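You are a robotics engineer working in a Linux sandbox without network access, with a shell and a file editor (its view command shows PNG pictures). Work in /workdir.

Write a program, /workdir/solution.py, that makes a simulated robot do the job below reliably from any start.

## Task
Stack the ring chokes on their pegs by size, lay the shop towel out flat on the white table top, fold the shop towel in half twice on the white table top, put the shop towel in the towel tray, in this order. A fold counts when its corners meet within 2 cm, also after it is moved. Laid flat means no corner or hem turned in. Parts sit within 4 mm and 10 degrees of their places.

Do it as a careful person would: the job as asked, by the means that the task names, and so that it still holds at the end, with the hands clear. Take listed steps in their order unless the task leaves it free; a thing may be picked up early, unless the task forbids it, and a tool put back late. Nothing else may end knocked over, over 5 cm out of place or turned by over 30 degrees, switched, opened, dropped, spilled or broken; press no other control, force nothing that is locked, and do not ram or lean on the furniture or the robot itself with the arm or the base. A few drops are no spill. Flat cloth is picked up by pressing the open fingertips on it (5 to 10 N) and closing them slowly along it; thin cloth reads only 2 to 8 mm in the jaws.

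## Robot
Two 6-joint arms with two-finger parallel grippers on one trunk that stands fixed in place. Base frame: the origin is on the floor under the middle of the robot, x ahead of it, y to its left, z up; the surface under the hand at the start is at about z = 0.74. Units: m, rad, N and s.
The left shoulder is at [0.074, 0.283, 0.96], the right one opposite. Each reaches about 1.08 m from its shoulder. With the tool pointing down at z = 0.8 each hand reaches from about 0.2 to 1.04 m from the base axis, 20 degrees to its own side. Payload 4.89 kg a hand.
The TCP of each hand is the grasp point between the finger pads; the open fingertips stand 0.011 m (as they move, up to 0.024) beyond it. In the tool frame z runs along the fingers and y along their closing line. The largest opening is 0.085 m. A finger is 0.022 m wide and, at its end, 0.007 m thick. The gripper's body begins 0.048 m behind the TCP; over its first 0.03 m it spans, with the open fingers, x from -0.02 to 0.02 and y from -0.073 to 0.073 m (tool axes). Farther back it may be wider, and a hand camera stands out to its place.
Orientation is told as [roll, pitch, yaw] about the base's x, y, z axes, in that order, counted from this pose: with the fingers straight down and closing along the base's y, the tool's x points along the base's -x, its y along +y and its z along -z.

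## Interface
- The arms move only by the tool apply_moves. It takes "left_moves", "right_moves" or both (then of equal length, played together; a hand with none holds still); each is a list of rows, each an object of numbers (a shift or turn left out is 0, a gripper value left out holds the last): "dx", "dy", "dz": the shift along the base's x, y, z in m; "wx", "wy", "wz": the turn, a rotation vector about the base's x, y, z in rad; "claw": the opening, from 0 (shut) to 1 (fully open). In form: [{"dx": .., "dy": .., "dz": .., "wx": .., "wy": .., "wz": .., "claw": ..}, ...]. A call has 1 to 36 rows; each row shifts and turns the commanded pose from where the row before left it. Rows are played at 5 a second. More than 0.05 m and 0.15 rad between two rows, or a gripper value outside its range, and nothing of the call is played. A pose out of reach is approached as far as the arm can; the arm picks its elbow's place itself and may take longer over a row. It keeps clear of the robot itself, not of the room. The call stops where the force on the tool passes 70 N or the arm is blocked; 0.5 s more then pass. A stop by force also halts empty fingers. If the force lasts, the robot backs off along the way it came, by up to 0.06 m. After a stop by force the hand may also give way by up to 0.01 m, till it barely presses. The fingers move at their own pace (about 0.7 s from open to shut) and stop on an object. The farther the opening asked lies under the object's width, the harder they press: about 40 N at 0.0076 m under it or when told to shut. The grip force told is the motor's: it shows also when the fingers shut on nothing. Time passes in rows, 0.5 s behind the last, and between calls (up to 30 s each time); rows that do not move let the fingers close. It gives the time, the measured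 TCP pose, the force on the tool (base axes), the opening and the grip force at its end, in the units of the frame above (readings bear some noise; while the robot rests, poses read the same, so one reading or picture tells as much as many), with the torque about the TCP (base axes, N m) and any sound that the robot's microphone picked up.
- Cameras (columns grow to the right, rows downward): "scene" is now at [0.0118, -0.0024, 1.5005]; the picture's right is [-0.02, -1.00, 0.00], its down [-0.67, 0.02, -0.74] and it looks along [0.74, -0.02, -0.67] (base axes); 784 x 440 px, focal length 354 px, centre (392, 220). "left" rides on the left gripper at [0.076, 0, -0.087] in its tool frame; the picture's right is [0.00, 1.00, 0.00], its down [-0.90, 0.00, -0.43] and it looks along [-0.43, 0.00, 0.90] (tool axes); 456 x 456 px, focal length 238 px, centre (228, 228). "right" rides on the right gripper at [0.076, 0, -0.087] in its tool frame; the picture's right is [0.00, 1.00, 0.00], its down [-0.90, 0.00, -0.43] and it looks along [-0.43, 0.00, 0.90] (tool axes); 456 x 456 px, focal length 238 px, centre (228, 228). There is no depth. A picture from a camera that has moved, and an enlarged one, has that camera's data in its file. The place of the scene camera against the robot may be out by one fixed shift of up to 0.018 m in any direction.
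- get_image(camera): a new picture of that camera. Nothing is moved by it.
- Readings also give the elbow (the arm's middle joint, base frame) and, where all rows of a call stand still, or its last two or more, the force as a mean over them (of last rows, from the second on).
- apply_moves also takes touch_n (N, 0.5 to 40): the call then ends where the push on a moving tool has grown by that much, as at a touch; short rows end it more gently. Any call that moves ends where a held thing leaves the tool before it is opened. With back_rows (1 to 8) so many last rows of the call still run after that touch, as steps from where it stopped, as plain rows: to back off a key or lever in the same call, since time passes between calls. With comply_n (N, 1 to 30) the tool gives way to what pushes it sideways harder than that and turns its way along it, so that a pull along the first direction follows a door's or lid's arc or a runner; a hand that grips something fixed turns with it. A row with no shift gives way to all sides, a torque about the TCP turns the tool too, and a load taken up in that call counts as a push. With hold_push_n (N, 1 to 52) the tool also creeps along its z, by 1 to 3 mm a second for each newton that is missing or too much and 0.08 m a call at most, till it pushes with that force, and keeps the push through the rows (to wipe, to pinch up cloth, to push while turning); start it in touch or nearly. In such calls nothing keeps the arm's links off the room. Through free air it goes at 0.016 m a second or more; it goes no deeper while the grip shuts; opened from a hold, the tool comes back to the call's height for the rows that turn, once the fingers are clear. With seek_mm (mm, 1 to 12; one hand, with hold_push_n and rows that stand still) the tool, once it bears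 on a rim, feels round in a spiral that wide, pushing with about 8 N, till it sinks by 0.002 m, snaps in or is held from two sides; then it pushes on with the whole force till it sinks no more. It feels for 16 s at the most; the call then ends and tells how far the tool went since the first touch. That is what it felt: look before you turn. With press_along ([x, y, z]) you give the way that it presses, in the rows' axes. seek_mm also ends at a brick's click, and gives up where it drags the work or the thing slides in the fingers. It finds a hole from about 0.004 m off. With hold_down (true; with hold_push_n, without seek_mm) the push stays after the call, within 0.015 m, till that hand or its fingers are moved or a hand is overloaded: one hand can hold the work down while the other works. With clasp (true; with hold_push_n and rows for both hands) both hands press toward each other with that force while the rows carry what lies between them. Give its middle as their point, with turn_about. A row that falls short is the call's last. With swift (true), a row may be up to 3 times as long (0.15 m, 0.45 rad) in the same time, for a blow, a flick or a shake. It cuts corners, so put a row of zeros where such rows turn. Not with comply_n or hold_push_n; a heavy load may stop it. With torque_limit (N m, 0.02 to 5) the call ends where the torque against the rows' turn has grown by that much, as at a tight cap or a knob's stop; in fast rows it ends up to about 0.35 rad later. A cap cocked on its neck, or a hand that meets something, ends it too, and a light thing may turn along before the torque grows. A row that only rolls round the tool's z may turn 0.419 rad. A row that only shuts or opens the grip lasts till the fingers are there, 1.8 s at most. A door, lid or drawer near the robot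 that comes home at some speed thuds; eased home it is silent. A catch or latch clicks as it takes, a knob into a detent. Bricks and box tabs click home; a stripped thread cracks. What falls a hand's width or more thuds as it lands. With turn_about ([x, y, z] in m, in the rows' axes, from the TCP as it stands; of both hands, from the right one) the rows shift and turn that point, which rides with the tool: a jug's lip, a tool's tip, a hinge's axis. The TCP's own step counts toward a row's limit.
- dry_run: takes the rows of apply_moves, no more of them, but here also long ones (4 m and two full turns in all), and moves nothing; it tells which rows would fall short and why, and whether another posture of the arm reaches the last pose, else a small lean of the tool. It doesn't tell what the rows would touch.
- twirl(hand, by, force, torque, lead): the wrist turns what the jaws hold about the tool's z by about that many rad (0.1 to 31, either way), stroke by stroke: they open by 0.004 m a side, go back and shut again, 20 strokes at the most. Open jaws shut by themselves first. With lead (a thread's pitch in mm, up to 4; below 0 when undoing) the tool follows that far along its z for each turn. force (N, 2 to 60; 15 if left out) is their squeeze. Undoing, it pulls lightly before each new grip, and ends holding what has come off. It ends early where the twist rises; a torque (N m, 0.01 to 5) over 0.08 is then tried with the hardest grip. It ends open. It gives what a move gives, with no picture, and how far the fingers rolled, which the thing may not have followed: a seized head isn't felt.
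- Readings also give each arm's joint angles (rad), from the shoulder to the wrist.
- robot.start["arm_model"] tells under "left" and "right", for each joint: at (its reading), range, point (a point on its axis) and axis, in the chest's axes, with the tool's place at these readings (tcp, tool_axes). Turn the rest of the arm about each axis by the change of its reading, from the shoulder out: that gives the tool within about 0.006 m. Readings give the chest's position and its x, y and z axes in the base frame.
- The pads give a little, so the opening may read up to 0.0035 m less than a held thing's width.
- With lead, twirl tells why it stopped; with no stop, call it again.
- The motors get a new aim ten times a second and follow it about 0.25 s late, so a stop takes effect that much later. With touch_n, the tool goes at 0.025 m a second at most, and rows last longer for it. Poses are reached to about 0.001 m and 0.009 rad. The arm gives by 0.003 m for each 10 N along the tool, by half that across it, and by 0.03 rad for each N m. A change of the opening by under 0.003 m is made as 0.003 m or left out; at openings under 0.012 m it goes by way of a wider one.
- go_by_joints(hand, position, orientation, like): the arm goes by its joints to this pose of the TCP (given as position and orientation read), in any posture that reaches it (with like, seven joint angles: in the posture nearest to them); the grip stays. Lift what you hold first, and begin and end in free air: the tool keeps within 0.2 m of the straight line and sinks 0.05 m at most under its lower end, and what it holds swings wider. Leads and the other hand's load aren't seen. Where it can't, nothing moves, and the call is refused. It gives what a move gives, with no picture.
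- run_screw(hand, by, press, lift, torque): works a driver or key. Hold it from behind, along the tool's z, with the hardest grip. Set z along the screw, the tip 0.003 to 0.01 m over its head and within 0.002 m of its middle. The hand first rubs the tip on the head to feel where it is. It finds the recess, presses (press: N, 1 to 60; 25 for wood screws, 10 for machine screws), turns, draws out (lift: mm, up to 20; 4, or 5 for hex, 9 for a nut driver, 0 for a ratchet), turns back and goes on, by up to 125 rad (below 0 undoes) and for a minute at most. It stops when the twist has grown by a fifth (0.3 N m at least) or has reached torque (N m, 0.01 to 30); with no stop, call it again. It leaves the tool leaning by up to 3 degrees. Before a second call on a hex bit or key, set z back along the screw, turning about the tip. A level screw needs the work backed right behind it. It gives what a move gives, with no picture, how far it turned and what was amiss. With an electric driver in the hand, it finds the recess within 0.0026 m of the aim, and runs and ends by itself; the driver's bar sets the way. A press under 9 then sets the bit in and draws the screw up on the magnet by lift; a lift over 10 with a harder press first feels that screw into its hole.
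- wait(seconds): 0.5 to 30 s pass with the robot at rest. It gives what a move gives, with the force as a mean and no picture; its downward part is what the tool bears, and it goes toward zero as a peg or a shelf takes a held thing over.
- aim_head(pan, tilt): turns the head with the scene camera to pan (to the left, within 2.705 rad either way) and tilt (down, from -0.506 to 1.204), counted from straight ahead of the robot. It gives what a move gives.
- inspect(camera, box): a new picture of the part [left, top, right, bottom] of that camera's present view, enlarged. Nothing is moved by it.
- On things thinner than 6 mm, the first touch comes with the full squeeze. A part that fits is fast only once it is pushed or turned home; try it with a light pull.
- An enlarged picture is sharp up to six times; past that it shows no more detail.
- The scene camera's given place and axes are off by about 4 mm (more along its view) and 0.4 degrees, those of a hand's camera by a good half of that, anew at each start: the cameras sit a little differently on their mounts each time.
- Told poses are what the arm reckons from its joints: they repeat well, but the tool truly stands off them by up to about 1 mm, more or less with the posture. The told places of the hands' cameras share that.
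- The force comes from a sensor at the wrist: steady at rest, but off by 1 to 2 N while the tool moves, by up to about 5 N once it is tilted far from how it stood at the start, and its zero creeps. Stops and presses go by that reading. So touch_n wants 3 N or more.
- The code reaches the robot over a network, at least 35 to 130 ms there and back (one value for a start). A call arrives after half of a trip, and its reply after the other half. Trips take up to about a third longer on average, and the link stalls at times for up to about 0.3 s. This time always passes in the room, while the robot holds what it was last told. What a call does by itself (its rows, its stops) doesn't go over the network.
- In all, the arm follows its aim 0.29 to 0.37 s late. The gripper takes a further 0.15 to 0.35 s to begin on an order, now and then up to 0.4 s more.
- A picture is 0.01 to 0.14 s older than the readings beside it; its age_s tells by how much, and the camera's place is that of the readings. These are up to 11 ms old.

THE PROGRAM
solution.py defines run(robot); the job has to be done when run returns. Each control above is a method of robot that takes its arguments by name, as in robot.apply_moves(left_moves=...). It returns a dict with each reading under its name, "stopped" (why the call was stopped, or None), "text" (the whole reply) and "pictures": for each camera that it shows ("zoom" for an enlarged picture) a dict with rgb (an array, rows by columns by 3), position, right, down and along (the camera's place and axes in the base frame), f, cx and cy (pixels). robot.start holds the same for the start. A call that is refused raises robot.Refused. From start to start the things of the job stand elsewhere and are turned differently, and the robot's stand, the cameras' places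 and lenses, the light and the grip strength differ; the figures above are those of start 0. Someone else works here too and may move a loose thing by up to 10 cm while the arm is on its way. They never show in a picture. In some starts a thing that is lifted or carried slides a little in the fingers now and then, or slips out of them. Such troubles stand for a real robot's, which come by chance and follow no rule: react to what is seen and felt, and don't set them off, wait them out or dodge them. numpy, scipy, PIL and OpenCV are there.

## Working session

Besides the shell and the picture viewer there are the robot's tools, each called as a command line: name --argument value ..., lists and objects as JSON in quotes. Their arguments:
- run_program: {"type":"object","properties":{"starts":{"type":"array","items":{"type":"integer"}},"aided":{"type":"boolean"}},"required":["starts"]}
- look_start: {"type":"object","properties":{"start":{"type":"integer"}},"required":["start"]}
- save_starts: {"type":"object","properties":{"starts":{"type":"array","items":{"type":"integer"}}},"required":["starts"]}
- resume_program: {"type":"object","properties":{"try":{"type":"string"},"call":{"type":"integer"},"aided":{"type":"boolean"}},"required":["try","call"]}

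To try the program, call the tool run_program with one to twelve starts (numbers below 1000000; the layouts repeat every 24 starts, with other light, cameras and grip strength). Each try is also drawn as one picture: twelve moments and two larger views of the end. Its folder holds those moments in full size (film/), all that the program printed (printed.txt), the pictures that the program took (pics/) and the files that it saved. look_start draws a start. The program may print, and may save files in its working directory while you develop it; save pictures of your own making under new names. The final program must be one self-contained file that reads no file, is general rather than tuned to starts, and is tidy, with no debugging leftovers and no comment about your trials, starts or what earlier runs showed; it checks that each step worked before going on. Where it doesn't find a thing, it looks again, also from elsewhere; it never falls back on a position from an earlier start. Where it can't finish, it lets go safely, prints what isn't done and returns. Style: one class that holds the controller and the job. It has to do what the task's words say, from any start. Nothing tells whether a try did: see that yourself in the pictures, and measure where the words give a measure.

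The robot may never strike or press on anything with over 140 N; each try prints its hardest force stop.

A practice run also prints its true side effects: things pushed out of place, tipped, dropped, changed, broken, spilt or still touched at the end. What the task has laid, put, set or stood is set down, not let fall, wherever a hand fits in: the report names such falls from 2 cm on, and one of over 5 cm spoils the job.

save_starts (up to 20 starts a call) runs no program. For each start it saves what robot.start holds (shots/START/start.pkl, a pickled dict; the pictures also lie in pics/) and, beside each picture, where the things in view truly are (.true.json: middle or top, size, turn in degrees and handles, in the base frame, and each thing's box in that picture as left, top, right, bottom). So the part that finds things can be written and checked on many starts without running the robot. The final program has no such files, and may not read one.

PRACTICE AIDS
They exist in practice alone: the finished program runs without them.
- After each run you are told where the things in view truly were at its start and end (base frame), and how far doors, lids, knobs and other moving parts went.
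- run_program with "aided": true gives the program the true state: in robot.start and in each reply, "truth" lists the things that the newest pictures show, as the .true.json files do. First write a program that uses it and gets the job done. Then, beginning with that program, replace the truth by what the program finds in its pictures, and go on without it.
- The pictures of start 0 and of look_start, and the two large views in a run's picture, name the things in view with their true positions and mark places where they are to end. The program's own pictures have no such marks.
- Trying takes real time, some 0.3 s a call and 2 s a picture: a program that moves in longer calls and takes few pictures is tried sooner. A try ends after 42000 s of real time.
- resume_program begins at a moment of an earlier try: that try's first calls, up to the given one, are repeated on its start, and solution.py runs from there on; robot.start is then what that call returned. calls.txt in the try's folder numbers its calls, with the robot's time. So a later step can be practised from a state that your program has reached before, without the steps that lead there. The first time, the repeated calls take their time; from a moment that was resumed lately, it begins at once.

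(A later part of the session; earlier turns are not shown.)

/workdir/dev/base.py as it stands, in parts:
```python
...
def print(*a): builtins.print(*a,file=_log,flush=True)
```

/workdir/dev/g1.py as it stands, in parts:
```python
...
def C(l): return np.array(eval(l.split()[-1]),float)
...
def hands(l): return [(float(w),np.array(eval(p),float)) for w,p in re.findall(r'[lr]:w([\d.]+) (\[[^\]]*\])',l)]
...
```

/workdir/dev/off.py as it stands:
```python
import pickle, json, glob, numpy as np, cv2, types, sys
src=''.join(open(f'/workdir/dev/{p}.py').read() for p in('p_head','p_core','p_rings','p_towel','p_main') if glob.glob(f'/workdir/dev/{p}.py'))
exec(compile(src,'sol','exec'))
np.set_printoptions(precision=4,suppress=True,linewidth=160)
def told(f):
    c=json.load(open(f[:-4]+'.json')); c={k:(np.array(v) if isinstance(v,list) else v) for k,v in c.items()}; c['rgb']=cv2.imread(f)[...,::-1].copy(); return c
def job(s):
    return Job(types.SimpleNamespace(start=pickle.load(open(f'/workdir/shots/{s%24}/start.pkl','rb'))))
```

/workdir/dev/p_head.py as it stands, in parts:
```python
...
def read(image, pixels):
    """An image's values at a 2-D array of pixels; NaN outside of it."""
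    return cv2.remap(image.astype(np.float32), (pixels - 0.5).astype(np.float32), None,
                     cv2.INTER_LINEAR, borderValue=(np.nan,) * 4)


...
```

```bash
cd /workdir; cat dev/p_dev.py dev/v34.py dev/g4.py dev/g1.py dev/ed.py; ls runs; ls runs/034* | head -30
```

```text
# DEV section
import builtins, time
_log = open('log.txt', 'w')
np.set_printoptions(precision=4, suppress=True, linewidth=200, legacy='1.25')
def print(*a): builtins.print(*a, file=_log, flush=True)
class Spy:
    def __init__(s, robot):
        s.r = robot; s.start = robot.start; s.truth = robot.start.get('truth'); s.Refused = robot.Refused; s.n = 0; s.pics = 0
    def __getattr__(s, k):
        f = getattr(s.r, k)
        def g(**a):
            r = f(**a); s.n += 1
            if r.get('truth') is not None and k in ('inspect', 'get_image'): s.truth = r['truth']
            if k == 'apply_moves':
                for l in r['text'].split('\n'):
                    if 'out of reach' in l or 'sound' in l or 'clear' in l or 'blocked' in l or 'left the tool' in l: print('   !', s.n, l[:200])
            return r
        return g
def vs_truth(self, p):
    T = [t for t in self.robot.truth or [] if 'choke' in t['name']]
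    if not T: return ''
    t = min(T, key=lambda t: gap(t['centre'], p))
    return f"{t['name'][0]}{np.round((p - t['centre']) * 1000, 1)} tilt {t['tilt']}"
Job.vs_truth = vs_truth
def _tw(self): return next((t for t in self.robot.truth or [] if t['name'] == 'shop towel'), None)
def vs_towel(self, towel=None):
    t = _tw(self)
    if not t: return ''
    C = np.array(t['own_corners'])
    if towel is None:
        D = np.linalg.norm(C[:, None, :2] - C[None, :, :2], axis=-1)
        return f"open {t['lies_open']} maxgap {D.max() * 1000:.0f} " + str(np.round(C * 1000).astype(int).tolist()).replace(' ', '')
    return f"open {t['lies_open']} " + self.vs_points(towel.corners)
def vs_points(self, P):
    t = _tw(self)
    if not t: return ''
    C = np.array(t['own_corners']); out = []
    for p in P:
        c = C[np.linalg.norm(C[:, :2] - p, axis=1).argmin()]; out.append(np.round(np.r_[c[:2] - p, c[2] - .741] * 1000).astype(int).tolist())
    return 'true-seen ' + str(out).replace(' ', '')
def state(self, hs):
    return f"t{self.now['t']:.0f} n{self.robot.n} " + ' '.join(f"{h[0]}:w{self.opening(h)*1000:.1f} {str(np.round(self.tip(h)*1000).astype(int).tolist()).replace(' ', '')} lean{np.hypot(*self.pose(h)[4:]):.2f}" for h in hs)
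Job.vs_towel = vs_towel; Job.vs_points = vs_points; Job.state = state; Job.P = {}
def vs_tray(self):
    t = next((t for t in self.robot.truth or [] if t['name'] == 'towel tray' and 'centre' in t), None) or next((t for t in self.robot.truth or [] if t['name'] == 'towel tray'), None)
    return t and f"{t.get('centre', t.get('top'))} {t.get('yaw')}"
Job.vs_tray = vs_tray
import pickle
def peek(self, tag, hands=False):
    if hands:
        for h in HANDS: self.look(h, self.tip(h) + 0.06 * np.array([[1, 0, 1], [-1, 0, -0.5], [1, 0, -0.5], [-1, 0, 1]]))
    self.look_around('scene', (0.8, -0.08), 0.28, 0.76); print(' ', tag, self.state(HANDS), self.vs_towel())
def mark(self, tag):
    print(tag, self.state([]), round(time.time() - _T0), self.vs_towel())
    pickle.dump({k: v for k, v in self.__dict__.items() if k not in ('robot', 'overview', 'now')} | {'start': {k: self.robot.start[k] for k in ('arm_model', 'chest position')}}, open('state.pkl', 'wb'))
Job.peek = peek; Job.mark = mark; _T0 = time.time()
def start_no(job):
    M={0.68195853: 0, 0.55486599: 1, 0.61155852: 2, 0.57885576: 3, 0.56176049: 4, 0.55285867: 5, 0.5183513: 6, 0.54235302: 7, 0.67415687: 8, 0.64956822: 9, 0.63737033: 10, 0.57556285: 11, 0.69096143: 12, 0.61746569: 13, 0.67575349: 14, 0.57746182: 15, 0.55845132: 16, 0.55236207: 17, 0.59376589: 18, 0.53375754: 19, 0.52436469: 20, 0.60935282: 21, 0.51826973: 22, 0.5137521: 23}
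    s=job.robot.start; k=s['left_position'][0]+s['right_position'][0]*1e-4
    return M[min(M,key=lambda a:abs(a-k))]
def variant(job): pass
def run(robot):
    job = Job(Spy(robot)); variant(job); job.work()
    job.look_around('scene', (0.8, -0.45), 0.25); job.mark('END'); print(_tw(job))
    builtins.print(open('log.txt').read().split('\n')[-4][:200])

STARTS34 = (4, 6, 10, 11, 15, 17, 18, 19, 20, 21, 22, 23)
VARS34 = ((.6, 0), (.6, 0), (.6, 0), (1, 0), (1, 0), (0, 1), (.6, 1), (.6, 1), (.6, 1), (1, 1), (1, 1), (.6, 2))
def variant(job):
    n = start_no(job); job.P = VARS34[STARTS34.index(n)]; job.forced = False; print('variant', n, job.P)
_fold_ends = Job.fold_ends
def fold_ends(self, towel, layers, starts):
    ends = _fold_ends(self, towel, layers, starts)
    if layers == 2:
        ends[1 - self.hem_end] -= self.P[0] * (2 * self.bow - 0.005) * unit(ends[0] - starts[0])
    return ends
Job.fold_ends = fold_ends
_lay_flat = Job.lay_flat
def lay_flat(self):
    _lay_flat(self)
    if self.P[1] and not self.forced:
        self.forced = True; print('  forced', self.P[1])
        if self.P[1] == 1: self.spread_towel()
        else: self.turn_towel(self.see_towel(), 1, 0.025)
        _lay_flat(self)
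Job.lay_flat = lay_flat
def fold_once(self):
    towel = self.see_towel(); corners = towel.corners
    self.hem_end = int(gap(*corners[::2]) > gap(*corners[1::2]))
    middles = np.mean([stretch(towel.outline, towel.indices[k], 0.215, 0.245) for k in (1, 3)], axis=(0, 1))
    self.bow = (middles - corners.mean(axis=0))[1] * (1 - 2 * self.hem_end)
    print('  bow', self.hem_end, round(self.bow * 1000, 1))
    self.fold(1)
    return self.lies_folded(self.see_towel(2), TOWEL_LENGTH / 2, TOWEL_WIDTH)
Job.fold_once = fold_once
def side_look(self, hand, spot, tip, yaw, lean, tag):
    try:
        self.travel({hand: self.reaching(hand, pose_at(tip, yaw, lean))}, opening=FULL_OPENING)
        pic = self.look_around(hand, spot, 0.04, self.table_z + 0.015); print('  side', tag, self.robot.n, np.round(spot, 3).tolist(), _tw(self))
        cv2.imwrite(f'side_{tag}.png', np.ascontiguousarray(pic.told['rgb'][..., ::-1]))
        pickle.dump({k: getattr(pic, k) for k in ('position', 'axes', 'f', 'centre')} | {'rgb': pic.told['rgb'], 'spot': spot}, open(f'side_{tag}.pkl', 'wb'))
    except Exception as e: print('  side failed', e)
_fold_again = Job.fold_again
def fold_again(self):
    ok = _fold_again(self); h = self.hem_end; c = self.see_towel(4).corners[2 + h] - (0.025, 0); s = 2 * h - 1
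    side_look(self, HANDS[1 - h], c, np.r_[c + (0, s * 0.04), self.table_z + 0.06 + 0.045 * h], -s * np.pi / 2, (0, -s * 0.6), 'fold'); self.park()
    return ok
Job.fold_again = fold_again
_lies_in_tray = Job.lies_in_tray
def lies_in_tray(self):
    ok = _lies_in_tray(self); h = self.hem_end; c = self.see_towel(4).corners[h]; s = 1 - 2 * h
    side_look(self, HANDS[h], c, np.r_[c + (0, s * 0.01), self.table_z + 0.08], -s * np.pi / 2, (0, 0), 'trayside')
    side_look(self, HANDS[h], c, np.r_[c - (0.04, 0), self.table_z + 0.075], 0, (0.55, 0), 'traynear'); self.park()
    return ok
Job.lies_in_tray = lies_in_tray
from g3 import *
import os; os.chdir('/workdir'); import g1
np.set_printoptions(linewidth=220,precision=1,suppress=True)
def stripes(view,a,b):
    """distances from a along a->b of pale cross stripes"""
    way=unit(b-a); s=np.arange(0,gap(a,b),.001); pts=a+s[:,None,None]*way+np.arange(-.01,.0101,.002)[None,:,None]*left_of(way)
    red=cell_values(view,np.nan_to_num(view.colours[...,0]),pts).mean(axis=1)
    pale=red<0.6*np.median(red); lab,_=ndimage.label(pale)
    return np.array([s[r].mean() for (r,) in ndimage.find_objects(lab) if r.start>0 and r.stop<len(s) and 2<r.stop-r.start<16])
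R={r['n']:r for r in g1.load(['034'])}
out=[]
for n,r in R.items():
    j=jobof('034',n); F,g=over_pics('034',n); L=open(f'runs/034_start{n}/log.txt').read()
    flat,take,held,over=[j.develop('scene',told(F[g[0]+k])) for k in (-3,-2,-1,2)]
    mid=np.array([.82,-.06]); tv=lambda p,z:top_view(p,mid,.31,j.table_z+z,.001)
    tf,tt=Job.towel_in(tv(flat,.002)),Job.towel_in(tv(take,.002)); vo=tv(over,.004); vh=tv(held,.002); row=[]
    for i,(a,b) in enumerate(((0,3),(1,2))):
        def line(t):
            inw=unit(t.corners[1-a]-t.corners[a])*.035; return t.corners[a]+inw,t.corners[b]+inw
        d=stripes(tf.view,*line(tf)); A,B=line(tt); dt=stripes(tt.view,A,B); way=unit(B-A)
        so=stripes(vo,A+way*.25,B)+.25; so=so[np.abs(so-.32).argmin()]
        pred=(A+way*(so+d[1]))[0]*1000; far=tt.corners[b][0]*1000
        row.append((pred-r['near3'][i,0],far-r['far3'][i,0],pred-far,(r['near3']-r['far3'])[i,0]))
        print(n,i,d*1000,round(gap(*line(tf))*1000),dt*1000,round(so*1000,1),np.array(row[-1]))
    out.append(row)
out=np.array(out); e=out[...,2]-out[...,3]; print('per side',e.mean(0),e.std(0),'mean of both',e.mean(1),e.mean(),e.mean(1).std())
print('landing only',out[...,0].mean(1),out[...,0].mean(1).std())
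import sys,re,glob,numpy as np
np.set_printoptions(linewidth=220,precision=1,suppress=True)
def C(l): return np.array(eval(l.split()[-1]),float)
def arr(l): return np.array([float(v) for v in re.search(r'\[([^\]]*)\]',l).group(1).split()])
def hands(l): return [(float(w),np.array(eval(p),float)) for w,p in re.findall(r'[lr]:w([\d.]+) (\[[^\]]*\])',l)]
def load(runs):
  R=[]
  for run in runs:
    for f in sorted(glob.glob(f'runs/{run}_start*/log.txt'),key=lambda f:int(re.search(r'start(\d+)',f).group(1))):
      L=open(f).read().split('\n'); n=int(re.search(r'start(\d+)',f).group(1))
      I=[i for i,l in enumerate(L) if l.startswith('  plan')]
      if not I: continue
      i=I[0]; prev=lambda t:[l for l in L[:i] if l.startswith(t)][-1]; nxt=lambda t:next(l for l in L[i:] if l.startswith(t))
      c0,c1,c2,c3=C(prev('  ends')),C(prev('  take')),C(nxt('  over')),C(nxt('  folded'))
      o=np.argsort(c0[:,0]); near=sorted(o[:2],key=lambda k:-c0[k,1]); far=sorted(o[2:],key=lambda k:-c0[k,1])
      g=[float(l.split()[2]) for l in L if l.startswith('  width')]
      p=arr(L[i]); flat=[l for l in L[:i] if l.startswith('  shape')][-1]
      R.append(dict(run=run,n=n,hem=arr(prev('  ends')).reshape(2,2),near0=c0[near],far0=c0[far],near1=c1[near],far1=c1[far],near2=c2[near],far2=c2[far],near3=c3[near],far3=c3[far],
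        take=hands(prev('  take')),over=hands(nxt('  over')),ends=p[:4].reshape(2,2),seen=p[4:12].reshape(4,2),de=p[12] if len(p)>12 else 0,sides=arr(nxt('  folded')),grip=np.median(g),flat=arr(flat),
        lean=[float(v) for v in re.findall(r'lean([\d.]+)',nxt('  over'))]))
  return R
if __name__=='__main__':
  for r in load(sys.argv[1:]):
    T=np.array([h[1] for h in r['take']]); O=np.array([h[1] for h in r['over']])
    b1=np.hypot(*(r['near1']-T)[:,[0,2]].T); b2=np.hypot(*(r['near2']-O)[:,[0,2]].T)
    print(r['run'],f"{r['n']:3d}",f"g{r['grip']:.0f}",'z0',r['near0'][:,2]-741,'hem',r['hem'][:,0],'bite',b1,b2,'w',[h[0] for h in r['over']],'tip-far',O[:,0]-r['far2'][:,0],'land-tip',r['near3'][:,0]-O[:,0],'err',(r['near3']-r['far3'])[:,0],(r['near3']-r['far3'])[:,1].mean(),'seenfar',r['seen'][[3,2],0]-r['far2'][:,0])
def sub(path, old, new):
    s=open(path).read(); assert s.count(old)==1, (path, old, s.count(old)); open(path,'w').write(s.replace(old,new))
R,T,H,C,M='dev/p_rings.py','dev/p_towel.py','dev/p_head.py','dev/p_core.py','dev/p_main.py'
003_start0
004_start0
005_start12
005_start3
005_start6
006_start10
006_start12
006_start16
006_start3
006_start6
006_start8
007_start1
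007_start18
007_start23
007_start4
007_start9
008_start11
008_start18
008_start4
008_start9
009_start1
009_start15
009_start18
009_start23
009_start31
009_start4
009_start50
009_start53
010_start10
010_start12
010_start15
010_start16
010_start17
010_start3
010_start6
010_start8
011_start0
011_start10
011_start12
011_start15
011_start16
011_start17
011_start2
011_start3
011_start6
011_start8
012_start10
012_start12
012_start15
012_start16
012_start17
012_start3
012_start6
012_start8
013_start0
013_start1
013_start15
013_start2
013_start23
013_start3
013_start4
013_start5
013_start6
013_start8
014_start3
015_start0
015_start1
015_start2
015_start3
015_start4
015_start5
015_start6
015_start8
016_start0
016_start1
016_start2
016_start3
016_start4
016_start5
016_start6
016_start8
017_start0
017_start1
017_start2
017_start3
017_start4
017_start5
017_start6
017_start8
018_start0
018_start1
018_start15
018_start17
018_start2
018_start3
018_start4
018_start5
018_start6
018_start7
018_start8
018_start9
019_start0
020_start3
021_start3
022_start3
023_start3
024_start34
024_start35
024_start36
024_start37
024_start38
024_start40
024_start42
024_start43
024_start44
024_start45
024_start46
024_start47
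025_start34
025_start35
025_start36
025_start37
025_start38
025_start40
025_start42
025_start43
025_start44
025_start45
025_start46
025_start47
026_start0
026_start1
026_start15
026_start17
026_start2
026_start3
026_start4
026_start5
026_start6
026_start7
026_start8
026_start9
027_start0
027_start1
027_start17
027_start34
027_start36
027_start37
027_start38
027_start42
027_start43
027_start46
027_start47
027_start9
030_start100
030_start107
030_start110
030_start112
030_start115
030_start116
030_start117
030_start119
030_start127
030_start133
030_start135
030_start138
031_start200
031_start201
031_start202
031_start203
031_start204
031_start205
031_start206
031_start207
031_start208
031_start209
031_start210
031_start211
032_start212
032_start213
032_start214
032_start215
032_start216
032_start217
032_start218
032_start219
032_start220
032_start221
032_start222
032_start223
033_start0
033_start1
033_start12
033_start13
033_start14
033_start16
033_start2
033_start3
033_start5
033_start7
033_start8
033_start9
034_start10
034_start11
034_start15
034_start17
034_start18
034_start19
034_start20
034_start21
034_start22
034_start23
034_start4
034_start6
runs/034_start10:
calls.txt
film
film.png
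log.txt
pics
printed.txt
side_fold.pkl
side_fold.png
side_traynear.pkl
side_traynear.png
side_trayside.pkl
side_trayside.png
solution.py
state.pkl

runs/034_start11:
calls.txt
film
film.png
log.txt
pics
printed.txt
side_fold.pkl
side_fold.png
side_traynear.pkl
side_traynear.png
side_trayside.pkl
side_trayside.png
solution.py
```

```bash
cd /workdir; cat dev/g3.py; (cd dev; python3 g4.py 2>&1 | tail -32); python3 dev/g1.py 033 034; ls runs/034_start18/pics | wc -l; ls runs/033_start0/pics | wc -l; nproc; free -g
```

```text
from off import *
import glob,json,re
sys.path.insert(0,'/workdir/dev')
def told(f):
    J=json.load(open(f)); d={k:(np.array(v) if isinstance(v,list) else v) for k,v in J.items()}; d['rgb']=cv2.imread(f[:-5]+'.png')[...,::-1].copy(); return d
def jobof(run,n):
    S=pickle.load(open(f'/workdir/runs/{run}_start{n}/state.pkl','rb')); j=Job.__new__(Job); j.__dict__.update(S); return j
def zooms(run,n): return sorted(glob.glob(f'/workdir/runs/{run}_start{n}/pics/*_zoom.json'))
def over_pics(run,n):
    F=zooms(run,n); got=[]
    for i,f in enumerate(F):
        J=json.load(open(f)); p=J.get('position')
        if p and 0.78<p[0]<1.05 and p[2]<0.92 and i>30 and abs(J['along'][1])>0.3: got.append(i)
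    return F,got
def show(view):
    c=np.nan_to_num(view.colours); return np.clip(np.dstack([c[...,1]*200+100,c[...,2]*100+200,c[...,0]*250]),0,255).astype(np.uint8)[::-1,::-1]
def rgb_view(pic,middle,half,z,cell):
    p=SimpleNamespace(**vars(pic)); p.colours=pic.told['rgb'].astype(np.float32); v=top_view(p,middle,half,z,cell); im=np.nan_to_num(v.colours)[::-1,::-1,::-1]
    return np.clip(im*200/np.percentile(im,92),0,255).astype(np.uint8)
if __name__=='__main__':
    T=[]
    for n in (4,18,23):
        j=jobof('034',n); F,g=over_pics('034',n)
        for k in (g[0]-4,g[0]+2):
            pic=j.develop('scene',told(F[k])); T.append(rgb_view(pic,(.83,-.07),(.27,.24),.742,.001))
    cv2.imwrite('/workdir/dev/v.png',np.vstack([np.hstack(T[0::2]),np.hstack(T[1::2])]))
4 0 [ 54.  142.5 231.5 322.5 412.5] 457 [ 55.  144.  233.  324.  414.5] 302.0 [ -5.9  -2.8 -14.1 -11. ]
4 1 [ 52.  142.5 232.5 322.5 410.5] 461 [ 56.  146.5 236.5 326.5 415.5] 317.5 [-7.8 -0.4 -4.4  3. ]
6 0 [ 52.5 141.5 230.5 321.  411.5] 456 [ 53.5 142.5 231.5 323.  413.5] 296.5 [ -5.   -0.5 -19.5 -15. ]
6 1 [ 52.  142.  232.5 323.  411.5] 462 [ 55.  145.5 235.5 327.  415.5] 314.5 [-8.6  0.9 -7.6  2. ]
10 0 [ 53.  141.5 229.5 321.5 412.5] 456 [ 55.  143.5 233.  324.5 415.5] 311.0 [-6.  -2.3 -6.7 -3. ]
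10 1 [ 53.  143.5 234.  325.  414. ] 462 [ 55.  145.5 236.  326.5 416. ] 319.0 [-5.5 -1.3 -0.2  4. ]
11 0 [ 54.  142.5 231.5 323.  413.5] 459 [ 54.  142.5 232.  323.  414.5] 303.0 [ -6.4  -0.3 -13.1  -7. ]
11 1 [ 53.  144.  233.5 324.  413. ] 463 [ 57.  148.  237.5 328.  417.5] 319.0 [-5.7  1.9 -3.6  4. ]
15 0 [ 53.  141.5 230.5 322.  413. ] 457 [ 55.5 144.5 233.5 325.5 416.5] 310.0 [-5.  2. -9. -2.]
15 1 [ 52.  142.5 233.  324.  413.5] 462 [ 55.  146.  236.5 327.  416.5] 320.0 [-4.2  2.1 -2.3  4. ]
17 0 [ 43. 134. 225. 314. 403.] 461 [ 46.5 137.5 228.  317.5 407. ] 323.0 [-9.  -0.3 -7.7  1. ]
17 1 [ 44.5 134.  224.5 315.  406. ] 459 [ 48.5 136.5 227.  318.  409. ] 308.0 [ -7.3  -1.4 -19.9 -14. ]
18 0 [ 43.5 134.5 224.5 313.5 402. ] 460 [ 46.5 137.5 227.5 317.  406. ] 318.0 [ -5.8  -0.2 -11.6  -6. ]
18 1 [ 44.5 133.  222.5 313.  402. ] 456 [ 46.5 135.  224.5 315.  405. ] 302.5 [ -3.9  -4.1 -22.7 -23. ]
19 0 [ 43.  134.  224.  313.5 401.5] 460 [ 47.  137.5 228.  317.5 407. ] 320.0 [-6.1 -1.4 -9.7 -5. ]
19 1 [ 45.5 133.5 223.5 314.  404. ] 456 [ 46.5 135.  225.  316.  406. ] 307.0 [ -2.4  -3.  -17.4 -18. ]
20 0 [ 43.5 134.5 225.  314.  402.5] 460 [ 46.5 137.  227.5 317.  406. ] 318.0 [-5.8 -1.9 -9.9 -6. ]
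20 1 [ 45.5 134.  224.  315.  406. ] 459 [ 47.5 135.  225.5 316.  407. ] 305.0 [ -2.9  -1.5 -21.4 -20. ]
21 0 [ 43.5 134.5 225.  314.  403. ] 461 [ 46.5 137.5 228.  317.  406. ] 323.0 [-5.6 -1.1 -6.4 -2. ]
21 1 [ 45.5 134.  224.5 315.5 406. ] 458 [ 47.  135.  225.  316.  406.5] 314.0 [ -3.3  -1.6 -10.6  -9. ]
22 0 [ 44. 135. 226. 315. 404.] 463 [ 47.  138.  229.  318.5 408. ] 325.5 [-4.3  1.6 -5.8  0. ]
22 1 [ 45.  133.5 224.  315.  405.5] 458 [ 46.5 135.  225.5 317.  408. ] 314.0 [ -2.3   0.7 -12.9 -10. ]
23 0 [ 44.  132.  223.5 313.5 403. ] 455 [ 48.5 137.  227.5 318.5 408. ] 303.0 [ -4.9  -3.6 -25.3 -24. ]
23 1 [ 43.  134.  225.5 314.  403. ] 466 [ 46.  137.  228.5 317.5 406.5] 319.5 [ -7.    4.3 -15.3  -4. ]
per side [-4.9 -4.8] [1.9 3.7] mean of both [-5.3 -7.  -3.9 -6.9 -6.7 -7.3 -2.7 -2.1 -2.6 -3.  -4.4 -6.3] -4.8435959135630595 1.8726330192906648
landing only [-6.8 -6.8 -5.7 -6.1 -4.6 -8.1 -4.8 -4.3 -4.3 -4.4 -3.3 -5.9] 1.3338691380867365
033   0 g40 z0 [ 0. -9.] hem [568. 566.] bite [21.6 20. ] [21.2 19.4] w [1.6, 1.9] tip-far [-36. -21.] land-tip [37. 36.] err [ 1. 14.] -6.5 seenfar [2. 7.]
033   1 g24 z0 [ 3. -9.] hem [574. 569.] bite [19.4 16.6] [18.  14.6] w [1.7, 1.7] tip-far [-36. -21.] land-tip [24. 24.] err [-12.   2.] -6.0 seenfar [0. 5.]
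033   2 g22 z0 [ 2. -7.] hem [566. 566.] bite [21.4 13. ] [21.8 13. ] w [2.0, 1.6] tip-far [-37. -23.] land-tip [37. 25.] err [0. 2.] -13.0 seenfar [-4.  1.]
033   3 g34 z0 [ 2. -8.] hem [571. 568.] bite [21.4 15.3] [20.9 14.1] w [2.1, 1.5] tip-far [-36. -23.] land-tip [35. 27.] err [-1.  4.] -9.5 seenfar [0. 1.]
033   5 g25 z0 [ 3. -8.] hem [570. 566.] bite [19.4 17.2] [19.  16.5] w [1.7, 2.1] tip-far [-38. -22.] land-tip [24. 22.] err [-14.   0.] -7.0 seenfar [-2. -1.]
033   7 g38 z0 [ 3. -7.] hem [571. 570.] bite [20.8 16.4] [19.9 16.3] w [1.4, 1.4] tip-far [-36. -23.] land-tip [34. 26.] err [-2.  2.] -11.0 seenfar [2. 4.]
033   8 g24 z0 [ 2. -8.] hem [569. 567.] bite [20.8 17.2] [20.9 16.5] w [2.1, 2.1] tip-far [-38. -21.] land-tip [37. 27.] err [-1.  5.] -9.0 seenfar [-2.  3.]
033   9 g33 z0 [ 4. -9.] hem [571. 567.] bite [19.4 18. ] [17.7 17.3] w [2.0, 1.7] tip-far [-37. -22.] land-tip [25. 24.] err [-12.   2.] -7.5 seenfar [-1.  1.]
033  12 g44 z0 [ 3. -8.] hem [569. 567.] bite [22.2 17.2] [21.8 14.3] w [1.6, 1.6] tip-far [-38. -21.] land-tip [36. 26.] err [-2.  5.] -9.0 seenfar [-1.  1.]
033  13 g42 z0 [ 3. -9.] hem [571. 564.] bite [20.2 16.6] [20.2 14.3] w [1.6, 1.6] tip-far [-38. -25.] land-tip [34. 25.] err [-5.  0.] -10.5 seenfar [0. 1.]
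033  14 g21 z0 [ 4. -8.] hem [570. 567.] bite [20.  15.8] [18.  15.3] w [2.1, 2.1] tip-far [-36. -24.] land-tip [26. 23.] err [-9. -1.] -9.5 seenfar [-1.  2.]
033  16 g41 z0 [ 1. -8.] hem [570. 566.] bite [22.2 17.2] [20.9 19.4] w [2.1, 1.5] tip-far [-35. -23.] land-tip [37. 30.] err [2. 6.] -10.0 seenfar [3. 5.]
034   4 g39 z0 [ 2. -7.] hem [570. 568.] bite [18.  17.2] [18.  17.3] w [1.6, 1.6] tip-far [-36. -23.] land-tip [25. 26.] err [-11.   3.] -7.5 seenfar [-3.  0.]
034   6 g25 z0 [ 3. -8.] hem [570. 567.] bite [19.4 17.8] [18.7 16.3] w [2.0, 2.0] tip-far [-39. -22.] land-tip [24. 25.] err [-15.   2.] -5.5 seenfar [-1.  3.]
034  10 g34 z0 [ 2. -9.] hem [569. 565.] bite [20. 18.] [21.2 19.4] w [1.6, 1.6] tip-far [-37. -23.] land-tip [34. 27.] err [-3.  4.] -10.0 seenfar [-2. -1.]
034  11 g38 z0 [ 3. -8.] hem [571. 568.] bite [19.4 15. ] [19.  14.1] w [1.5, 1.5] tip-far [-35. -21.] land-tip [28. 25.] err [-7.  4.] -9.0 seenfar [-1.  2.]
034  15 g32 z0 [ 1. -8.] hem [569. 568.] bite [22.2 16.4] [21.6 16.5] w [1.9, 1.6] tip-far [-38. -23.] land-tip [36. 27.] err [-2.  4.] -10.0 seenfar [2. 2.]
034  17 g22 z0 [-9. -9.] hem [565. 567.] bite [16.6 17.2] [15.8 16.5] w [2.0, 2.0] tip-far [-27. -40.] land-tip [28. 26.] err [  1. -14.] 8.0 seenfar [-1. -2.]
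034  18 g22 z0 [-9. -8.] hem [567. 568.] bite [15.  17.2] [13.9 16.1] w [2.1, 2.1] tip-far [-26. -43.] land-tip [20. 20.] err [ -6. -23.] 8.0 seenfar [-1. -4.]
034  19 g40 z0 [-8. -9.] hem [567. 568.] bite [15.  17.2] [15.2 17.1] w [1.4, 1.4] tip-far [-26. -40.] land-tip [21. 22.] err [ -5. -18.] 7.5 seenfar [-1. -2.]
034  20 g22 z0 [-10.  -9.] hem [565. 569.] bite [17.2 15.8] [15.2 15. ] w [2.0, 2.0] tip-far [-29. -42.] land-tip [23. 22.] err [ -6. -20.] 8.0 seenfar [-1. -2.]
034  21 g33 z0 [-10.  -9.] hem [565. 565.] bite [18.  19.4] [17.1 21.1] w [1.6, 1.9] tip-far [-30. -42.] land-tip [28. 34.] err [-2. -9.] 9.0 seenfar [-2. -1.]
034  22 g33 z0 [-10.  -8.] hem [566. 566.] bite [17.8 18.6] [17.1 20.1] w [1.6, 1.9] tip-far [-27. -41.] land-tip [27. 30.] err [  0. -10.] 7.0 seenfar [1. 0.]
034  23 g41 z0 [-10.  -7.] hem [567. 567.] bite [17.8 15.8] [17.5 15.5] w [1.7, 1.7] tip-far [-43. -24.] land-tip [20. 20.] err [-24.  -4.] -5.5 seenfar [-2.  4.]
220
0
2
               total        used        free      shared  buff/cache   available
Mem:               3           0           3           0           0           3
Swap:              0           0           0ls: cannot access 'runs/033_start0/pics': No such file or directory
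```

```bash
cd /workdir; sed -n '/^FLAT/,$p' runs/034_start20/log.txt | cut -c1-260 | head -60; echo; sed -n '/^FLAT/,$p' runs/034_start18/log.txt | cut -c1-260 | head -70
```

```text
FLAT t502 n271  1614 open 1.0 maxgap 590 [[1057,-244,741],[597,-213,741],[610,141,741],[1069,109,741]]
  bow 1 -8.0
  ends [ 605.  120.  596. -193.] open 1.0 maxgap 590 [[1057,-244,741],[597,-213,741],[610,141,741],[1069,109,741]]
  press t510 n276 l:w0.0 [640,120,741] lean0.00 r:w0.0 [630,-194,741] lean0.00 [4.9, 4.4]
  slid t512 n277 l:w0.0 [604,89,742] lean0.00 r:w0.0 [605,-225,741] lean0.01 None
  ends [ 565.   87.  569. -220.] open 1.0 maxgap 586 [[1034,-258,741],[576,-244,732],[577,109,731],[1034,94,741]]
  take t526 n285 l:w2.0 [588,87,746] lean0.95 r:w2.0 [588,-220,747] lean0.95 open 1.0 maxgap 588 [[1033,-259,741],[575,-241,756],[574,108,756],[1033,95,741]]
  plan [1004.   81.  992. -230.  568.  107.  572. -240. 1031. -257. 1032.   94.    0.]
  over t532 n289 l:w2.0 [1004,82,767] lean0.36 r:w2.0 [991,-228,764] lean0.12 open 0.52 maxgap 363 [[1033,-259,741],[990,-249,779],[998,102,781],[1033,95,741]]
  folded [ 10. -10.   7.  -7.] 1.001 [7. 3. 3. 2.] 14 t541 n293  open 0.52 maxgap 362 [[1033,-259,741],[1013,-251,746],[1027,103,743],[1033,95,741]]
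  press t550 n297 l:w0.0 [837,77,743] lean0.09 r:w0.0 [995,-221,742] lean0.15 [6.1, 5.1]
  slid t557 n298 l:w0.0 [930,61,742] lean0.09 r:w0.0 [639,-108,743] lean0.15 None
  folded [  1.  12. -10.   8.] 1.021 [9. 3. 6. 1.] 14 t562 n303  open 0.52 maxgap 362 [[604,-151,741],[610,-130,745],[965,-128,743],[957,-136,741]]
  ends [ 601.   59.  601. -130.] open 0.52 maxgap 362 [[604,-151,741],[610,-130,745],[965,-128,743],[957,-136,741]]
  press t570 n307 l:w0.0 [638,60,742] lean0.00 r:w0.0 [639,-129,742] lean0.00 [4.9, 4.3]
  slid t571 n308 l:w0.0 [604,60,742] lean0.01 r:w0.0 [604,-130,742] lean0.01 None
  ends [ 560.   60.  564. -126.] open 0.51 maxgap 360 [[571,-151,731],[575,-130,740],[930,-123,743],[922,-131,741]]
  take t586 n316 l:w8.0 [588,60,747] lean0.95 r:w2.5 [588,-125,747] lean0.95 open 0.51 maxgap 356 [[570,-147,760],[574,-126,757],[925,-126,743],[918,-133,741]]
  draw back 0.05
  press t601 n323 l:w0.0 [902,72,743] lean0.15 r:w0.0 [897,-106,743] lean0.09 [5.6, 5.0]
  slid t603 n324 l:w0.0 [951,72,743] lean0.15 r:w0.0 [947,-106,743] lean0.09 None
  ends [ 609.   63.  611. -130.] open 0.52 maxgap 362 [[614,-151,741],[619,-130,744],[975,-125,743],[968,-133,741]]
  press t616 n330 l:w0.0 [645,64,742] lean0.00 r:w0.0 [647,-129,742] lean0.00 [4.6, 4.1]
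  slid t618 n331 l:w0.0 [605,64,742] lean0.01 r:w0.0 [604,-128,742] lean0.01 None
  ends [ 564.   66.  564. -123.] open 0.53 maxgap 360 [[570,-145,733],[574,-124,740],[929,-126,743],[922,-133,741]]
  take t634 n339 l:w8.8 [588,66,746] lean0.96 r:w2.5 [588,-123,747] lean0.95 open 0.51 maxgap 353 [[571,-142,759],[574,-120,758],[924,-124,743],[917,-131,741]]
  draw back 0.052
  press t648 n346 l:w0.0 [902,75,743] lean0.15 r:w0.0 [896,-105,743] lean0.09 [4.5, 5.1]
  slid t650 n347 l:w0.0 [953,74,743] lean0.15 r:w0.0 [946,-104,743] lean0.09 None
  ends [ 612.   69.  611. -123.] open 0.51 maxgap 362 [[613,-143,741],[619,-124,744],[974,-123,743],[968,-131,741]]
  press t663 n353 l:w0.0 [648,68,742] lean0.00 r:w0.0 [647,-123,742] lean0.00 [2.5, 4.2]
  slid t665 n354 l:w0.0 [606,69,742] lean0.00 r:w0.0 [606,-123,742] lean0.01 None
  ends [ 566.   71.  566. -117.] open 0.52 maxgap 361 [[572,-140,734],[577,-120,742],[932,-119,743],[926,-126,741]]
  take t681 n362 l:w8.5 [588,70,746] lean0.95 r:w2.5 [588,-117,747] lean0.95 open 0.51 maxgap 357 [[572,-137,759],[576,-116,756],[928,-116,743],[922,-123,741]]
  draw back 0.047
  press t696 n369 l:w0.0 [904,82,743] lean0.13 r:w0.0 [900,-96,742] lean0.09 [4.7, 4.7]
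  slid t698 n370 l:w0.0 [950,83,743] lean0.11 r:w0.0 [947,-97,743] lean0.09 None
  ends [ 608.   71.  611. -119.] open 0.52 maxgap 363 [[613,-140,741],[619,-121,744],[975,-115,743],[968,-123,741]]
  press t711 n376 l:w0.0 [643,71,742] lean0.00 r:w0.0 [647,-118,742] lean0.00 [4.1, 4.3]
  slid t713 n377 l:w0.0 [608,70,742] lean0.01 r:w0.0 [608,-118,742] lean0.00 None
  ends [ 573.   75.  568. -115.] open 0.52 maxgap 361 [[573,-136,735],[578,-117,743],[934,-120,743],[927,-128,741]]
  take t728 n385 l:w8.0 [588,75,746] lean0.95 r:w2.5 [588,-115,747] lean0.95 open 0.52 maxgap 357 [[573,-133,758],[577,-114,755],[930,-117,743],[923,-124,741]]
  draw back 0.044
  press t743 n392 l:w0.0 [908,82,743] lean0.13 r:w0.0 [903,-98,743] lean0.09 [4.2, 6.0]
  slid t745 n393 l:w0.0 [952,83,742] lean0.12 r:w0.0 [945,-98,743] lean0.09 None
Stopped, as the shop towel could not be taken by its hem.
Not done: fold it twice; put it in the towel tray.
END t751 n396  2745 open 0.52 maxgap 361 [[611,-133,741],[617,-114,744],[972,-116,743],[966,-123,741]]
{'name': 'shop towel', 'centre': [0.792, -0.011, 0.742], 'corners': [[0.975, 0.108, 0.741], [0.615, 0.094, 0.743], [0.611, -0.133, 0.741], [0.966, -0.123, 0.741]], 'top_z': 0.758, 'own_corners': [[0.611, -0.133, 0.741], [0.617, -0.114, 0.744], [0.972, -0.116, 

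FLAT t553 n294  1669 open 1.0 maxgap 589 [[1071,-245,741],[612,-229,741],[613,125,741],[1074,105,741]]
  bow 1 -7.2
  ends [ 609.  105.  609. -208.] open 1.0 maxgap 589 [[1071,-245,741],[612,-229,741],[613,125,741],[1074,105,741]]
  press t560 n299 l:w0.0 [644,105,741] lean0.00 r:w0.0 [645,-209,742] lean0.01 [4.4, 3.1]
  slid t562 n300 l:w0.0 [606,88,741] lean0.01 r:w0.0 [605,-226,742] lean0.01 None
  ends [ 567.   86.  568. -219.] open 1.0 maxgap 588 [[1033,-264,741],[576,-244,733],[577,108,732],[1036,91,741]]
  take t577 n308 l:w2.1 [587,85,747] lean0.95 r:w2.1 [589,-219,747] lean0.96 open 1.0 maxgap 589 [[1033,-264,741],[575,-241,757],[575,106,756],[1034,91,741]]
  plan [1008.   76.  990. -232.  569.  106.  571. -239. 1029. -262. 1033.   90.    0.]
  over t582 n312 l:w2.1 [1008,77,767] lean0.39 r:w2.1 [990,-233,764] lean0.12 open 0.52 maxgap 362 [[1033,-264,741],[988,-254,780],[1003,97,780],[1034,91,741]]
  folded [ 9. -9.  5. -8.] 1.001 [6. 2. 5. 1.] 11 t592 n316  open 0.52 maxgap 362 [[1033,-264,741],[1010,-255,746],[1028,98,743],[1034,91,741]]
  press t601 n320 l:w0.0 [837,73,743] lean0.10 r:w0.0 [993,-224,743] lean0.12 [4.5, 4.1]
  slid t608 n321 l:w0.0 [931,58,742] lean0.09 r:w0.0 [638,-111,743] lean0.12 None
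  folded [ 3.  9. -9.  7.] 1.019 [9. 7. 3. 1.] 12 t614 n326  open 0.52 maxgap 362 [[602,-153,741],[610,-130,745],[963,-131,743],[957,-139,741]]
  ends [ 602.   60.  598. -132.] open 0.52 maxgap 362 [[602,-153,741],[610,-130,745],[963,-131,743],[957,-139,741]]
  press t621 n330 l:w0.0 [639,60,742] lean0.00 r:w0.0 [636,-133,742] lean0.01 [1.7, 5.5]
  slid t623 n331 l:w0.0 [605,61,742] lean0.00 r:w0.0 [604,-132,742] lean0.01 None
  ends [ 559.   59.  565. -130.] open 0.51 maxgap 361 [[572,-153,733],[576,-128,741],[931,-119,743],[925,-127,741]]
  take t638 n339 l:w4.7 [589,59,747] lean0.95 r:w2.5 [588,-130,747] lean0.95 open 0.51 maxgap 355 [[573,-150,758],[576,-125,756],[927,-119,743],[922,-126,741]]
  draw back 0.051
  press t654 n346 l:w0.0 [899,78,743] lean0.12 r:w0.0 [898,-102,743] lean0.09 [3.6, 3.9]
  slid t656 n347 l:w0.0 [949,77,743] lean0.12 r:w0.0 [948,-100,743] lean0.09 None
  ends [ 607.   62.  613. -130.] open 0.52 maxgap 363 [[616,-151,741],[622,-128,745],[977,-118,743],[971,-126,741]]
  press t669 n353 l:w0.0 [642,64,742] lean0.01 r:w0.0 [648,-129,742] lean0.00 [4.5, 3.6]
  slid t671 n354 l:w0.0 [606,63,742] lean0.01 r:w0.0 [605,-130,742] lean0.01 None
  ends [ 565.   67.  565. -123.] open 0.52 maxgap 361 [[571,-146,733],[576,-123,741],[931,-123,743],[925,-130,741]]
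  take t686 n362 l:w2.9 [588,66,747] lean0.95 r:w2.9 [588,-123,747] lean0.95 open 0.51 maxgap 357 [[571,-143,759],[576,-119,756],[927,-119,743],[921,-127,741]]
  plan [ 887.   82.  893. -111.  579.   86.  565. -143.  928. -122.  937.   97.    0.]
  over t691 n366 l:w2.9 [888,82,765] lean0.01 r:w2.5 [892,-110,765] lean0.01 open 0.27 maxgap 35 [[893,-131,785],[893,-106,779],[925,-119,743],[919,-127,741]]
  folded [  -4. -180.    2. -173.] 0.508 [ 6.  4.  6. 11.] 16 t701 n370  open 0.27 maxgap 24 [[928,-125,744],[926,-104,744],[925,-119,743],[919,-127,741]]
  folded [-4. -6.  2.  1.] 1.007 [ 6.  4.  6. 10.] 16 t701 n371  open 0.27 maxgap 24 [[928,-125,744],[926,-104,744],[925,-119,743],[919,-127,741]]
  side fold 374 [0.898, 0.106] {'name': 'shop towel', 'centre': [0.837, -0.011, 0.744], 'corners': [[0.928, 0.104, 0.741], [0.75, 0.103, 0.741], [0.752, -0.124, 0.755], [0.928, -0.125, 0.744]], 'top_z': 0.764, 'own_corners': [[0.928, -0.125, 0.744], [0.926, -0
FOLDED t709 n375  2401 open 0.27 maxgap 24 [[928,-125,744],[926,-104,744],[925,-119,743],[919,-127,741]]
  folded [-3. -6.  1.  0.] 1.005 [ 5.  4.  5. 11.] 17 t709 n377  open 0.27 maxgap 24 [[928,-125,744],[926,-104,744],[925,-119,743],[919,-127,741]]
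  press t718 n380 r:w85.1 [837,-10,731] lean0.00 [4.6]
  slid t731 n382 r:w85.7 [701,69,731] lean0.01 None
  tray [ 794. -537.  150.  129.    0.] [0.795, -0.535, 0.757] -90.0
  tray [ 794. -212.  150.  132.    0.] [0.794, -0.21, 0.744] -90.0
  ends [609. 162. 610. -26.] open 0.27 maxgap 25 [[609,183,744],[612,161,744],[613,177,743],[619,185,741]]
  press t762 n393 l:w0.0 [650,162,744] lean0.00 r:w0.0 [651,-25,744] lean0.00 [5.2, 5.2]
  slid t764 n394 l:w0.0 [605,161,744] lean0.01 r:w0.0 [604,-25,744] lean0.00 None
  ends [562. 159. 557. -28.] open 0.25 maxgap 25 [[565,182,739],[567,158,739],[568,174,737],[574,182,735]]
  take t780 n402 l:w4.4 [588,159,748] lean0.96 r:w4.4 [588,-28,746] lean0.95 open 0.26 maxgap 25 [[564,178,767],[567,155,763],[568,171,762],[573,179,757]]
  hang t790 n406 l:w4.0 [909,-118,966] lean0.57 r:w4.0 [910,-306,965] lean0.30 open 0.08 maxgap 24 [[894,-98,992],[897,-122,987],[897,-106,986],[899,-98,980]]
  in t797 n410 l:w4.0 [736,-118,767] lean0.75 r:w4.0 [736,-306,766] lean0.75 open 0.24 maxgap 24 [[717,-98,789],[720,-122,785],[720,-106,784],[724,-98,778]]
  within [-46.  -9.]
  side trayside 420 [0.702, -0.325] {'name': 'shop towel', 'centre': [0.795, -0.211, 0.748], 'corners': [[0.883, -0.098, 0.756], [0.706, -0.095, 0.747], [0.703, -0.327, 0.746], [0.882, -0.325, 0.745]], 'top_z': 0.764, 'own_corners': [[0.706, -0.095, 0.747], [0
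  side traynear 422 [0.702, -0.325] {'name': 'shop towel', 'centre': [0.795, -0.211, 0.748], 'corners': [[0.883, -0.098, 0.756], [0.706, -0.095, 0.747], [0.703, -0.327, 0.746], [0.882, -0.325, 0.745]], 'top_z': 0.764, 'own_corners': [[0.706, -0.095, 0.747], [0
  folded [-0. 17. -0.  9.] 1.11 [ 5. 10.  3.  3.] 6 t818 n424  open 0.26 maxgap 24 [[706,-95,747],[707,-119,748],[706,-104,747],[712,-96,745]]
  tray [ 794. -210.  150.  132.    0.] [0.794, -0.21, 0.744] -90.0
  tray [ 796. -539.  150.  129.    0.] [0.796, -0.537, 0.757] -90.0
The job is done.
END t833 n430  3097 open 0.26 maxgap 25 [[708,-422,747],[708,-447,748],[708,-431,747],[714,-424,745]]
{'name': 'shop towel', 'centre': [0.797, -0.539, 0.748], 'corners': [[0.885, -0.425, 0.755], [0.708, -0.422, 0.747], [0.705, -0.655, 0.746], [0.884, -0.653, 0.745]], 'top_z': 0.764, 'own_corners': [[0.708, -0.422, 0.747], [0.708, -0.447, 0.748], [0.708, -0.431
```

```bash
cd /workdir; cat > dev/g6.py <<'EOF'
# fold 2: own-corner errors by variant
import sys,re,glob,numpy as np
from g1 import C,hands,arr
np.set_printoptions(linewidth=220,precision=1,suppress=True)
for run in sys.argv[1:]:
  for f in sorted(glob.glob(f'/workdir/runs/{run}_start*/log.txt'),key=lambda f:int(re.search(r'start(\d+)',f).group(1))):
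    L=open(f).read().split('\n'); n=int(re.search(r'start(\d+)',f).group(1))
    I=[i for i,l in enumerate(L) if l.startswith('  plan')]
    if len(I)<2: continue
    i=I[-1]; prev=lambda t:[l for l in L[:i] if l.startswith(t)][-1]; nxt=lambda t:next(l for l in L[i:] if l.startswith(t))
    c0,c2,c3=C(prev('  take')),C(nxt('  over')),C(nxt('  folded'))
    o=np.argsort(c0[:,0]); near=sorted(o[:2],key=lambda k:-c0[k,2]); far=sorted(o[2:],key=lambda k:c0[k,2])
    var=[l for l in L if l.startswith('variant')]; bow=[l for l in L if l.startswith('  bow')]
    O=hands(nxt('  over')); end=[l for l in L if l.startswith('END')]
    e=(c3[near].mean(0)-c3[far].mean(0))[:2]
    print(run,f'{n:3d}',var[0][8:].split(' ',1)[1] if var else '',bow[-1][5:] if bow else '','tipdx',O[0][1][0]-O[1][1][0],'err',e,'rel',(c3[near+far]-c3[far[0]])[:,:2].astype(int).tolist(),re.search(r'maxgap \d+',nxt('  folded')).group(0),re.search(r'maxgap \d+',end[0]).group(0) if end else '')
EOF
cd dev; python3 g6.py 030 033 034; head -12 v33.py
```

```text
030 100   tipdx -18.0 err [ 3.5 -4. ] rel [[10, 0], [6, -5], [0, 0], [9, 3]] maxgap 10 maxgap 10
030 107   tipdx -19.0 err [ 5.  -4.5] rel [[9, 3], [7, -3], [0, 0], [6, 9]] maxgap 12 maxgap 11
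030 110   tipdx -15.0 err [ 3.5 -5. ] rel [[9, -1], [7, -4], [0, 0], [9, 5]] maxgap 10 maxgap 10
030 112   tipdx -23.0 err [-10.    2.5] rel [[-4, 7], [-7, 11], [0, 0], [9, 13]] maxgap 16 maxgap 20
030 115   tipdx -12.0 err [ 4.5 -4. ] rel [[10, 0], [8, -4], [0, 0], [9, 4]] maxgap 10 maxgap 10
030 116   tipdx -21.0 err [0.  0.5] rel [[4, 7], [3, 11], [0, 0], [7, 17]] maxgap 18 maxgap 17
030 117   tipdx -23.0 err [ 3. -1.] rel [[8, 3], [7, 5], [0, 0], [9, 10]] maxgap 13 maxgap 13
030 119   tipdx -18.0 err [ 2.  -4.5] rel [[8, -1], [6, -1], [0, 0], [10, 7]] maxgap 12 maxgap 12
030 127   tipdx -16.0 err [ 3.  -6.5] rel [[8, -2], [7, -2], [0, 0], [9, 9]] maxgap 13 maxgap 11
030 133   tipdx -18.0 err [ 5.5 -6. ] rel [[11, 0], [8, -6], [0, 0], [8, 6]] maxgap 12 maxgap 11
030 135   tipdx -16.0 err [-1. -4.] rel [[4, 1], [2, -3], [0, 0], [8, 6]] maxgap 11 maxgap 12
030 138   tipdx -14.0 err [ 6.  -6.5] rel [[13, -4], [10, -3], [0, 0], [11, 6]] maxgap 14 maxgap 14
033   0 (0, 0, 0)  0 8.3 tipdx -22.0 err [-1.5 -2.5] rel [[2, 4], [1, 6], [0, 0], [6, 15]] maxgap 16 maxgap 15
033   1 (0.25, 0.65, 0)  0 7.9 tipdx -14.0 err [-6.  -1.5] rel [[-2, 4], [-4, -6], [0, 0], [6, 1]] maxgap 12 maxgap 14
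033   2 (0, 0, 0)  0 7.2 tipdx -12.0 err [ 3. -3.] rel [[12, -1], [7, -2], [0, 0], [13, 3]] maxgap 13 maxgap 14
033   3 (0.3, 0.3, 0)  0 6.3 tipdx -16.0 err [-4. -4.] rel [[2, -1], [-1, -3], [0, 0], [9, 4]] maxgap 12 maxgap 15
033   5 (0.3, 0.3, 0)  0 8.6 tipdx -24.0 err [-4. -2.] rel [[1, 3], [-2, -7], [0, 0], [7, 0]] maxgap 11 maxgap 14
033   7 (0.25, 0.65, 0)  0 8.0 tipdx -10.0 err [-3.5 -4. ] rel [[3, -1], [0, -4], [0, 0], [10, 3]] maxgap 12 maxgap 16
033   8 (0.25, 0.65, 0)  0 8.0 tipdx -8.0 err [-6. -5.] rel [[-1, -1], [-3, -3], [0, 0], [8, 6]] maxgap 14 maxgap 17
033   9 (0.25, 1, 0)  0 7.0 tipdx -13.0 err [-3. -6.] rel [[2, 0], [-1, -10], [0, 0], [7, 2]] maxgap 14 maxgap 16
033  12 (0.25, 0.65, 0)  0 8.3 tipdx -10.0 err [-3. -6.] rel [[3, -2], [1, -5], [0, 0], [10, 5]] maxgap 13 maxgap 16
033  13 (0.25, 1, 0)  0 8.7 tipdx -4.0 err [-7.5 -5. ] rel [[-2, -2], [-4, -7], [0, 0], [9, 1]] maxgap 15 maxgap 18
033  14 (0.25, 0.25, 0.016)  0 8.7 tipdx -13.0 err [-3.  -7.5] rel [[3, -4], [-1, -12], [0, 0], [8, -1]] maxgap 14 maxgap 16
033  16 (0.25, 0.25, 0.016)  0 8.2 tipdx -10.0 err [-1.5 -8.5] rel [[4, -5], [2, -5], [0, 0], [9, 7]] maxgap 14 maxgap 14
034   4 (0.6, 0)  0 8.3 tipdx -8.0 err [-2.  -7.5] rel [[2, -2], [1, -11], [0, 0], [7, 2]] maxgap 14 maxgap 15
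034   6 (0.6, 0)  0 8.3 tipdx -15.0 err [-4.5 -3. ] rel [[-1, 3], [-3, -8], [0, 0], [5, 1]] maxgap 12 maxgap 16
034  10 (0.6, 0)  0 6.0 tipdx -6.0 err [ 0.5 -6. ] rel [[6, -1], [4, -6], [0, 0], [9, 5]] maxgap 12 maxgap 12
034  11 (1, 0)  0 7.9 tipdx -4.0 err [-3.  -6.5] rel [[2, -1], [0, -8], [0, 0], [8, 4]] maxgap 14 maxgap 16
034  15 (1, 0)  0 7.7 tipdx -7.0 err [-0.5 -6. ] rel [[5, -2], [3, -6], [0, 0], [9, 4]] maxgap 12 maxgap 13
034  17 (0, 1)  1 -7.9 tipdx -11.0 err [5.  2.5] rel [[11, -3], [7, 9], [0, 0], [8, 1]] maxgap 13 maxgap 12
034  18 (0.6, 1)  1 -7.2 tipdx -4.0 err [5.  8.5] rel [[9, 2], [7, 23], [0, 0], [6, 8]] maxgap 24 maxgap 25
034  19 (0.6, 1)  1 -7.2 tipdx -9.0 err [7.  6.5] rel [[11, -1], [9, 20], [0, 0], [6, 6]] maxgap 22 maxgap 25
034  21 (1, 1)  1 -8.1 tipdx 15.0 err [12.5 -2. ] rel [[20, -5], [15, 3], [0, 0], [10, 2]] maxgap 21 maxgap 17
034  22 (1, 1)  1 -7.9 tipdx 15.0 err [ 8.5 -0.5] rel [[13, -5], [11, 4], [0, 0], [7, 0]] maxgap 14 maxgap 11
034  23 (0.6, 2)  0 -9.6 tipdx 7.0 err [ 3.  -6.5] rel [[4, 5], [5, -21], [0, 0], [3, -3]] maxgap 26 maxgap 28

STARTS33 = (1, 12, 0, 2, 3, 5, 7, 8, 9, 13, 14, 16)
VARS33 = ((.25, .65, 0), (.25, .65, 0), (0, 0, 0), (0, 0, 0), (.3, .3, 0), (.3, .3, 0), (.25, .65, 0), (.25, .65, 0), (.25, 1, 0), (.25, 1, 0), (.25, .25, .016), (.25, .25, .016))
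def variant(job):
    n = start_no(job); job.P = VARS33[STARTS33.index(n)]; print('variant', n, job.P)
_fold_ends = Job.fold_ends
def fold_ends(self, towel, layers, starts):
    ends = _fold_ends(self, towel, layers, starts)
    if layers == 2:
        h, (k1, k2, rot) = self.hem_end, self.P
        way = unit(ends[0] - starts[0]); middle = (ends[h] + starts[h]) @ way / 2
        pivot = (ends[h] + starts[h]) / 2; way = turned(way, -rot * (1 - 2 * h) * np.sign(self.bow))
```

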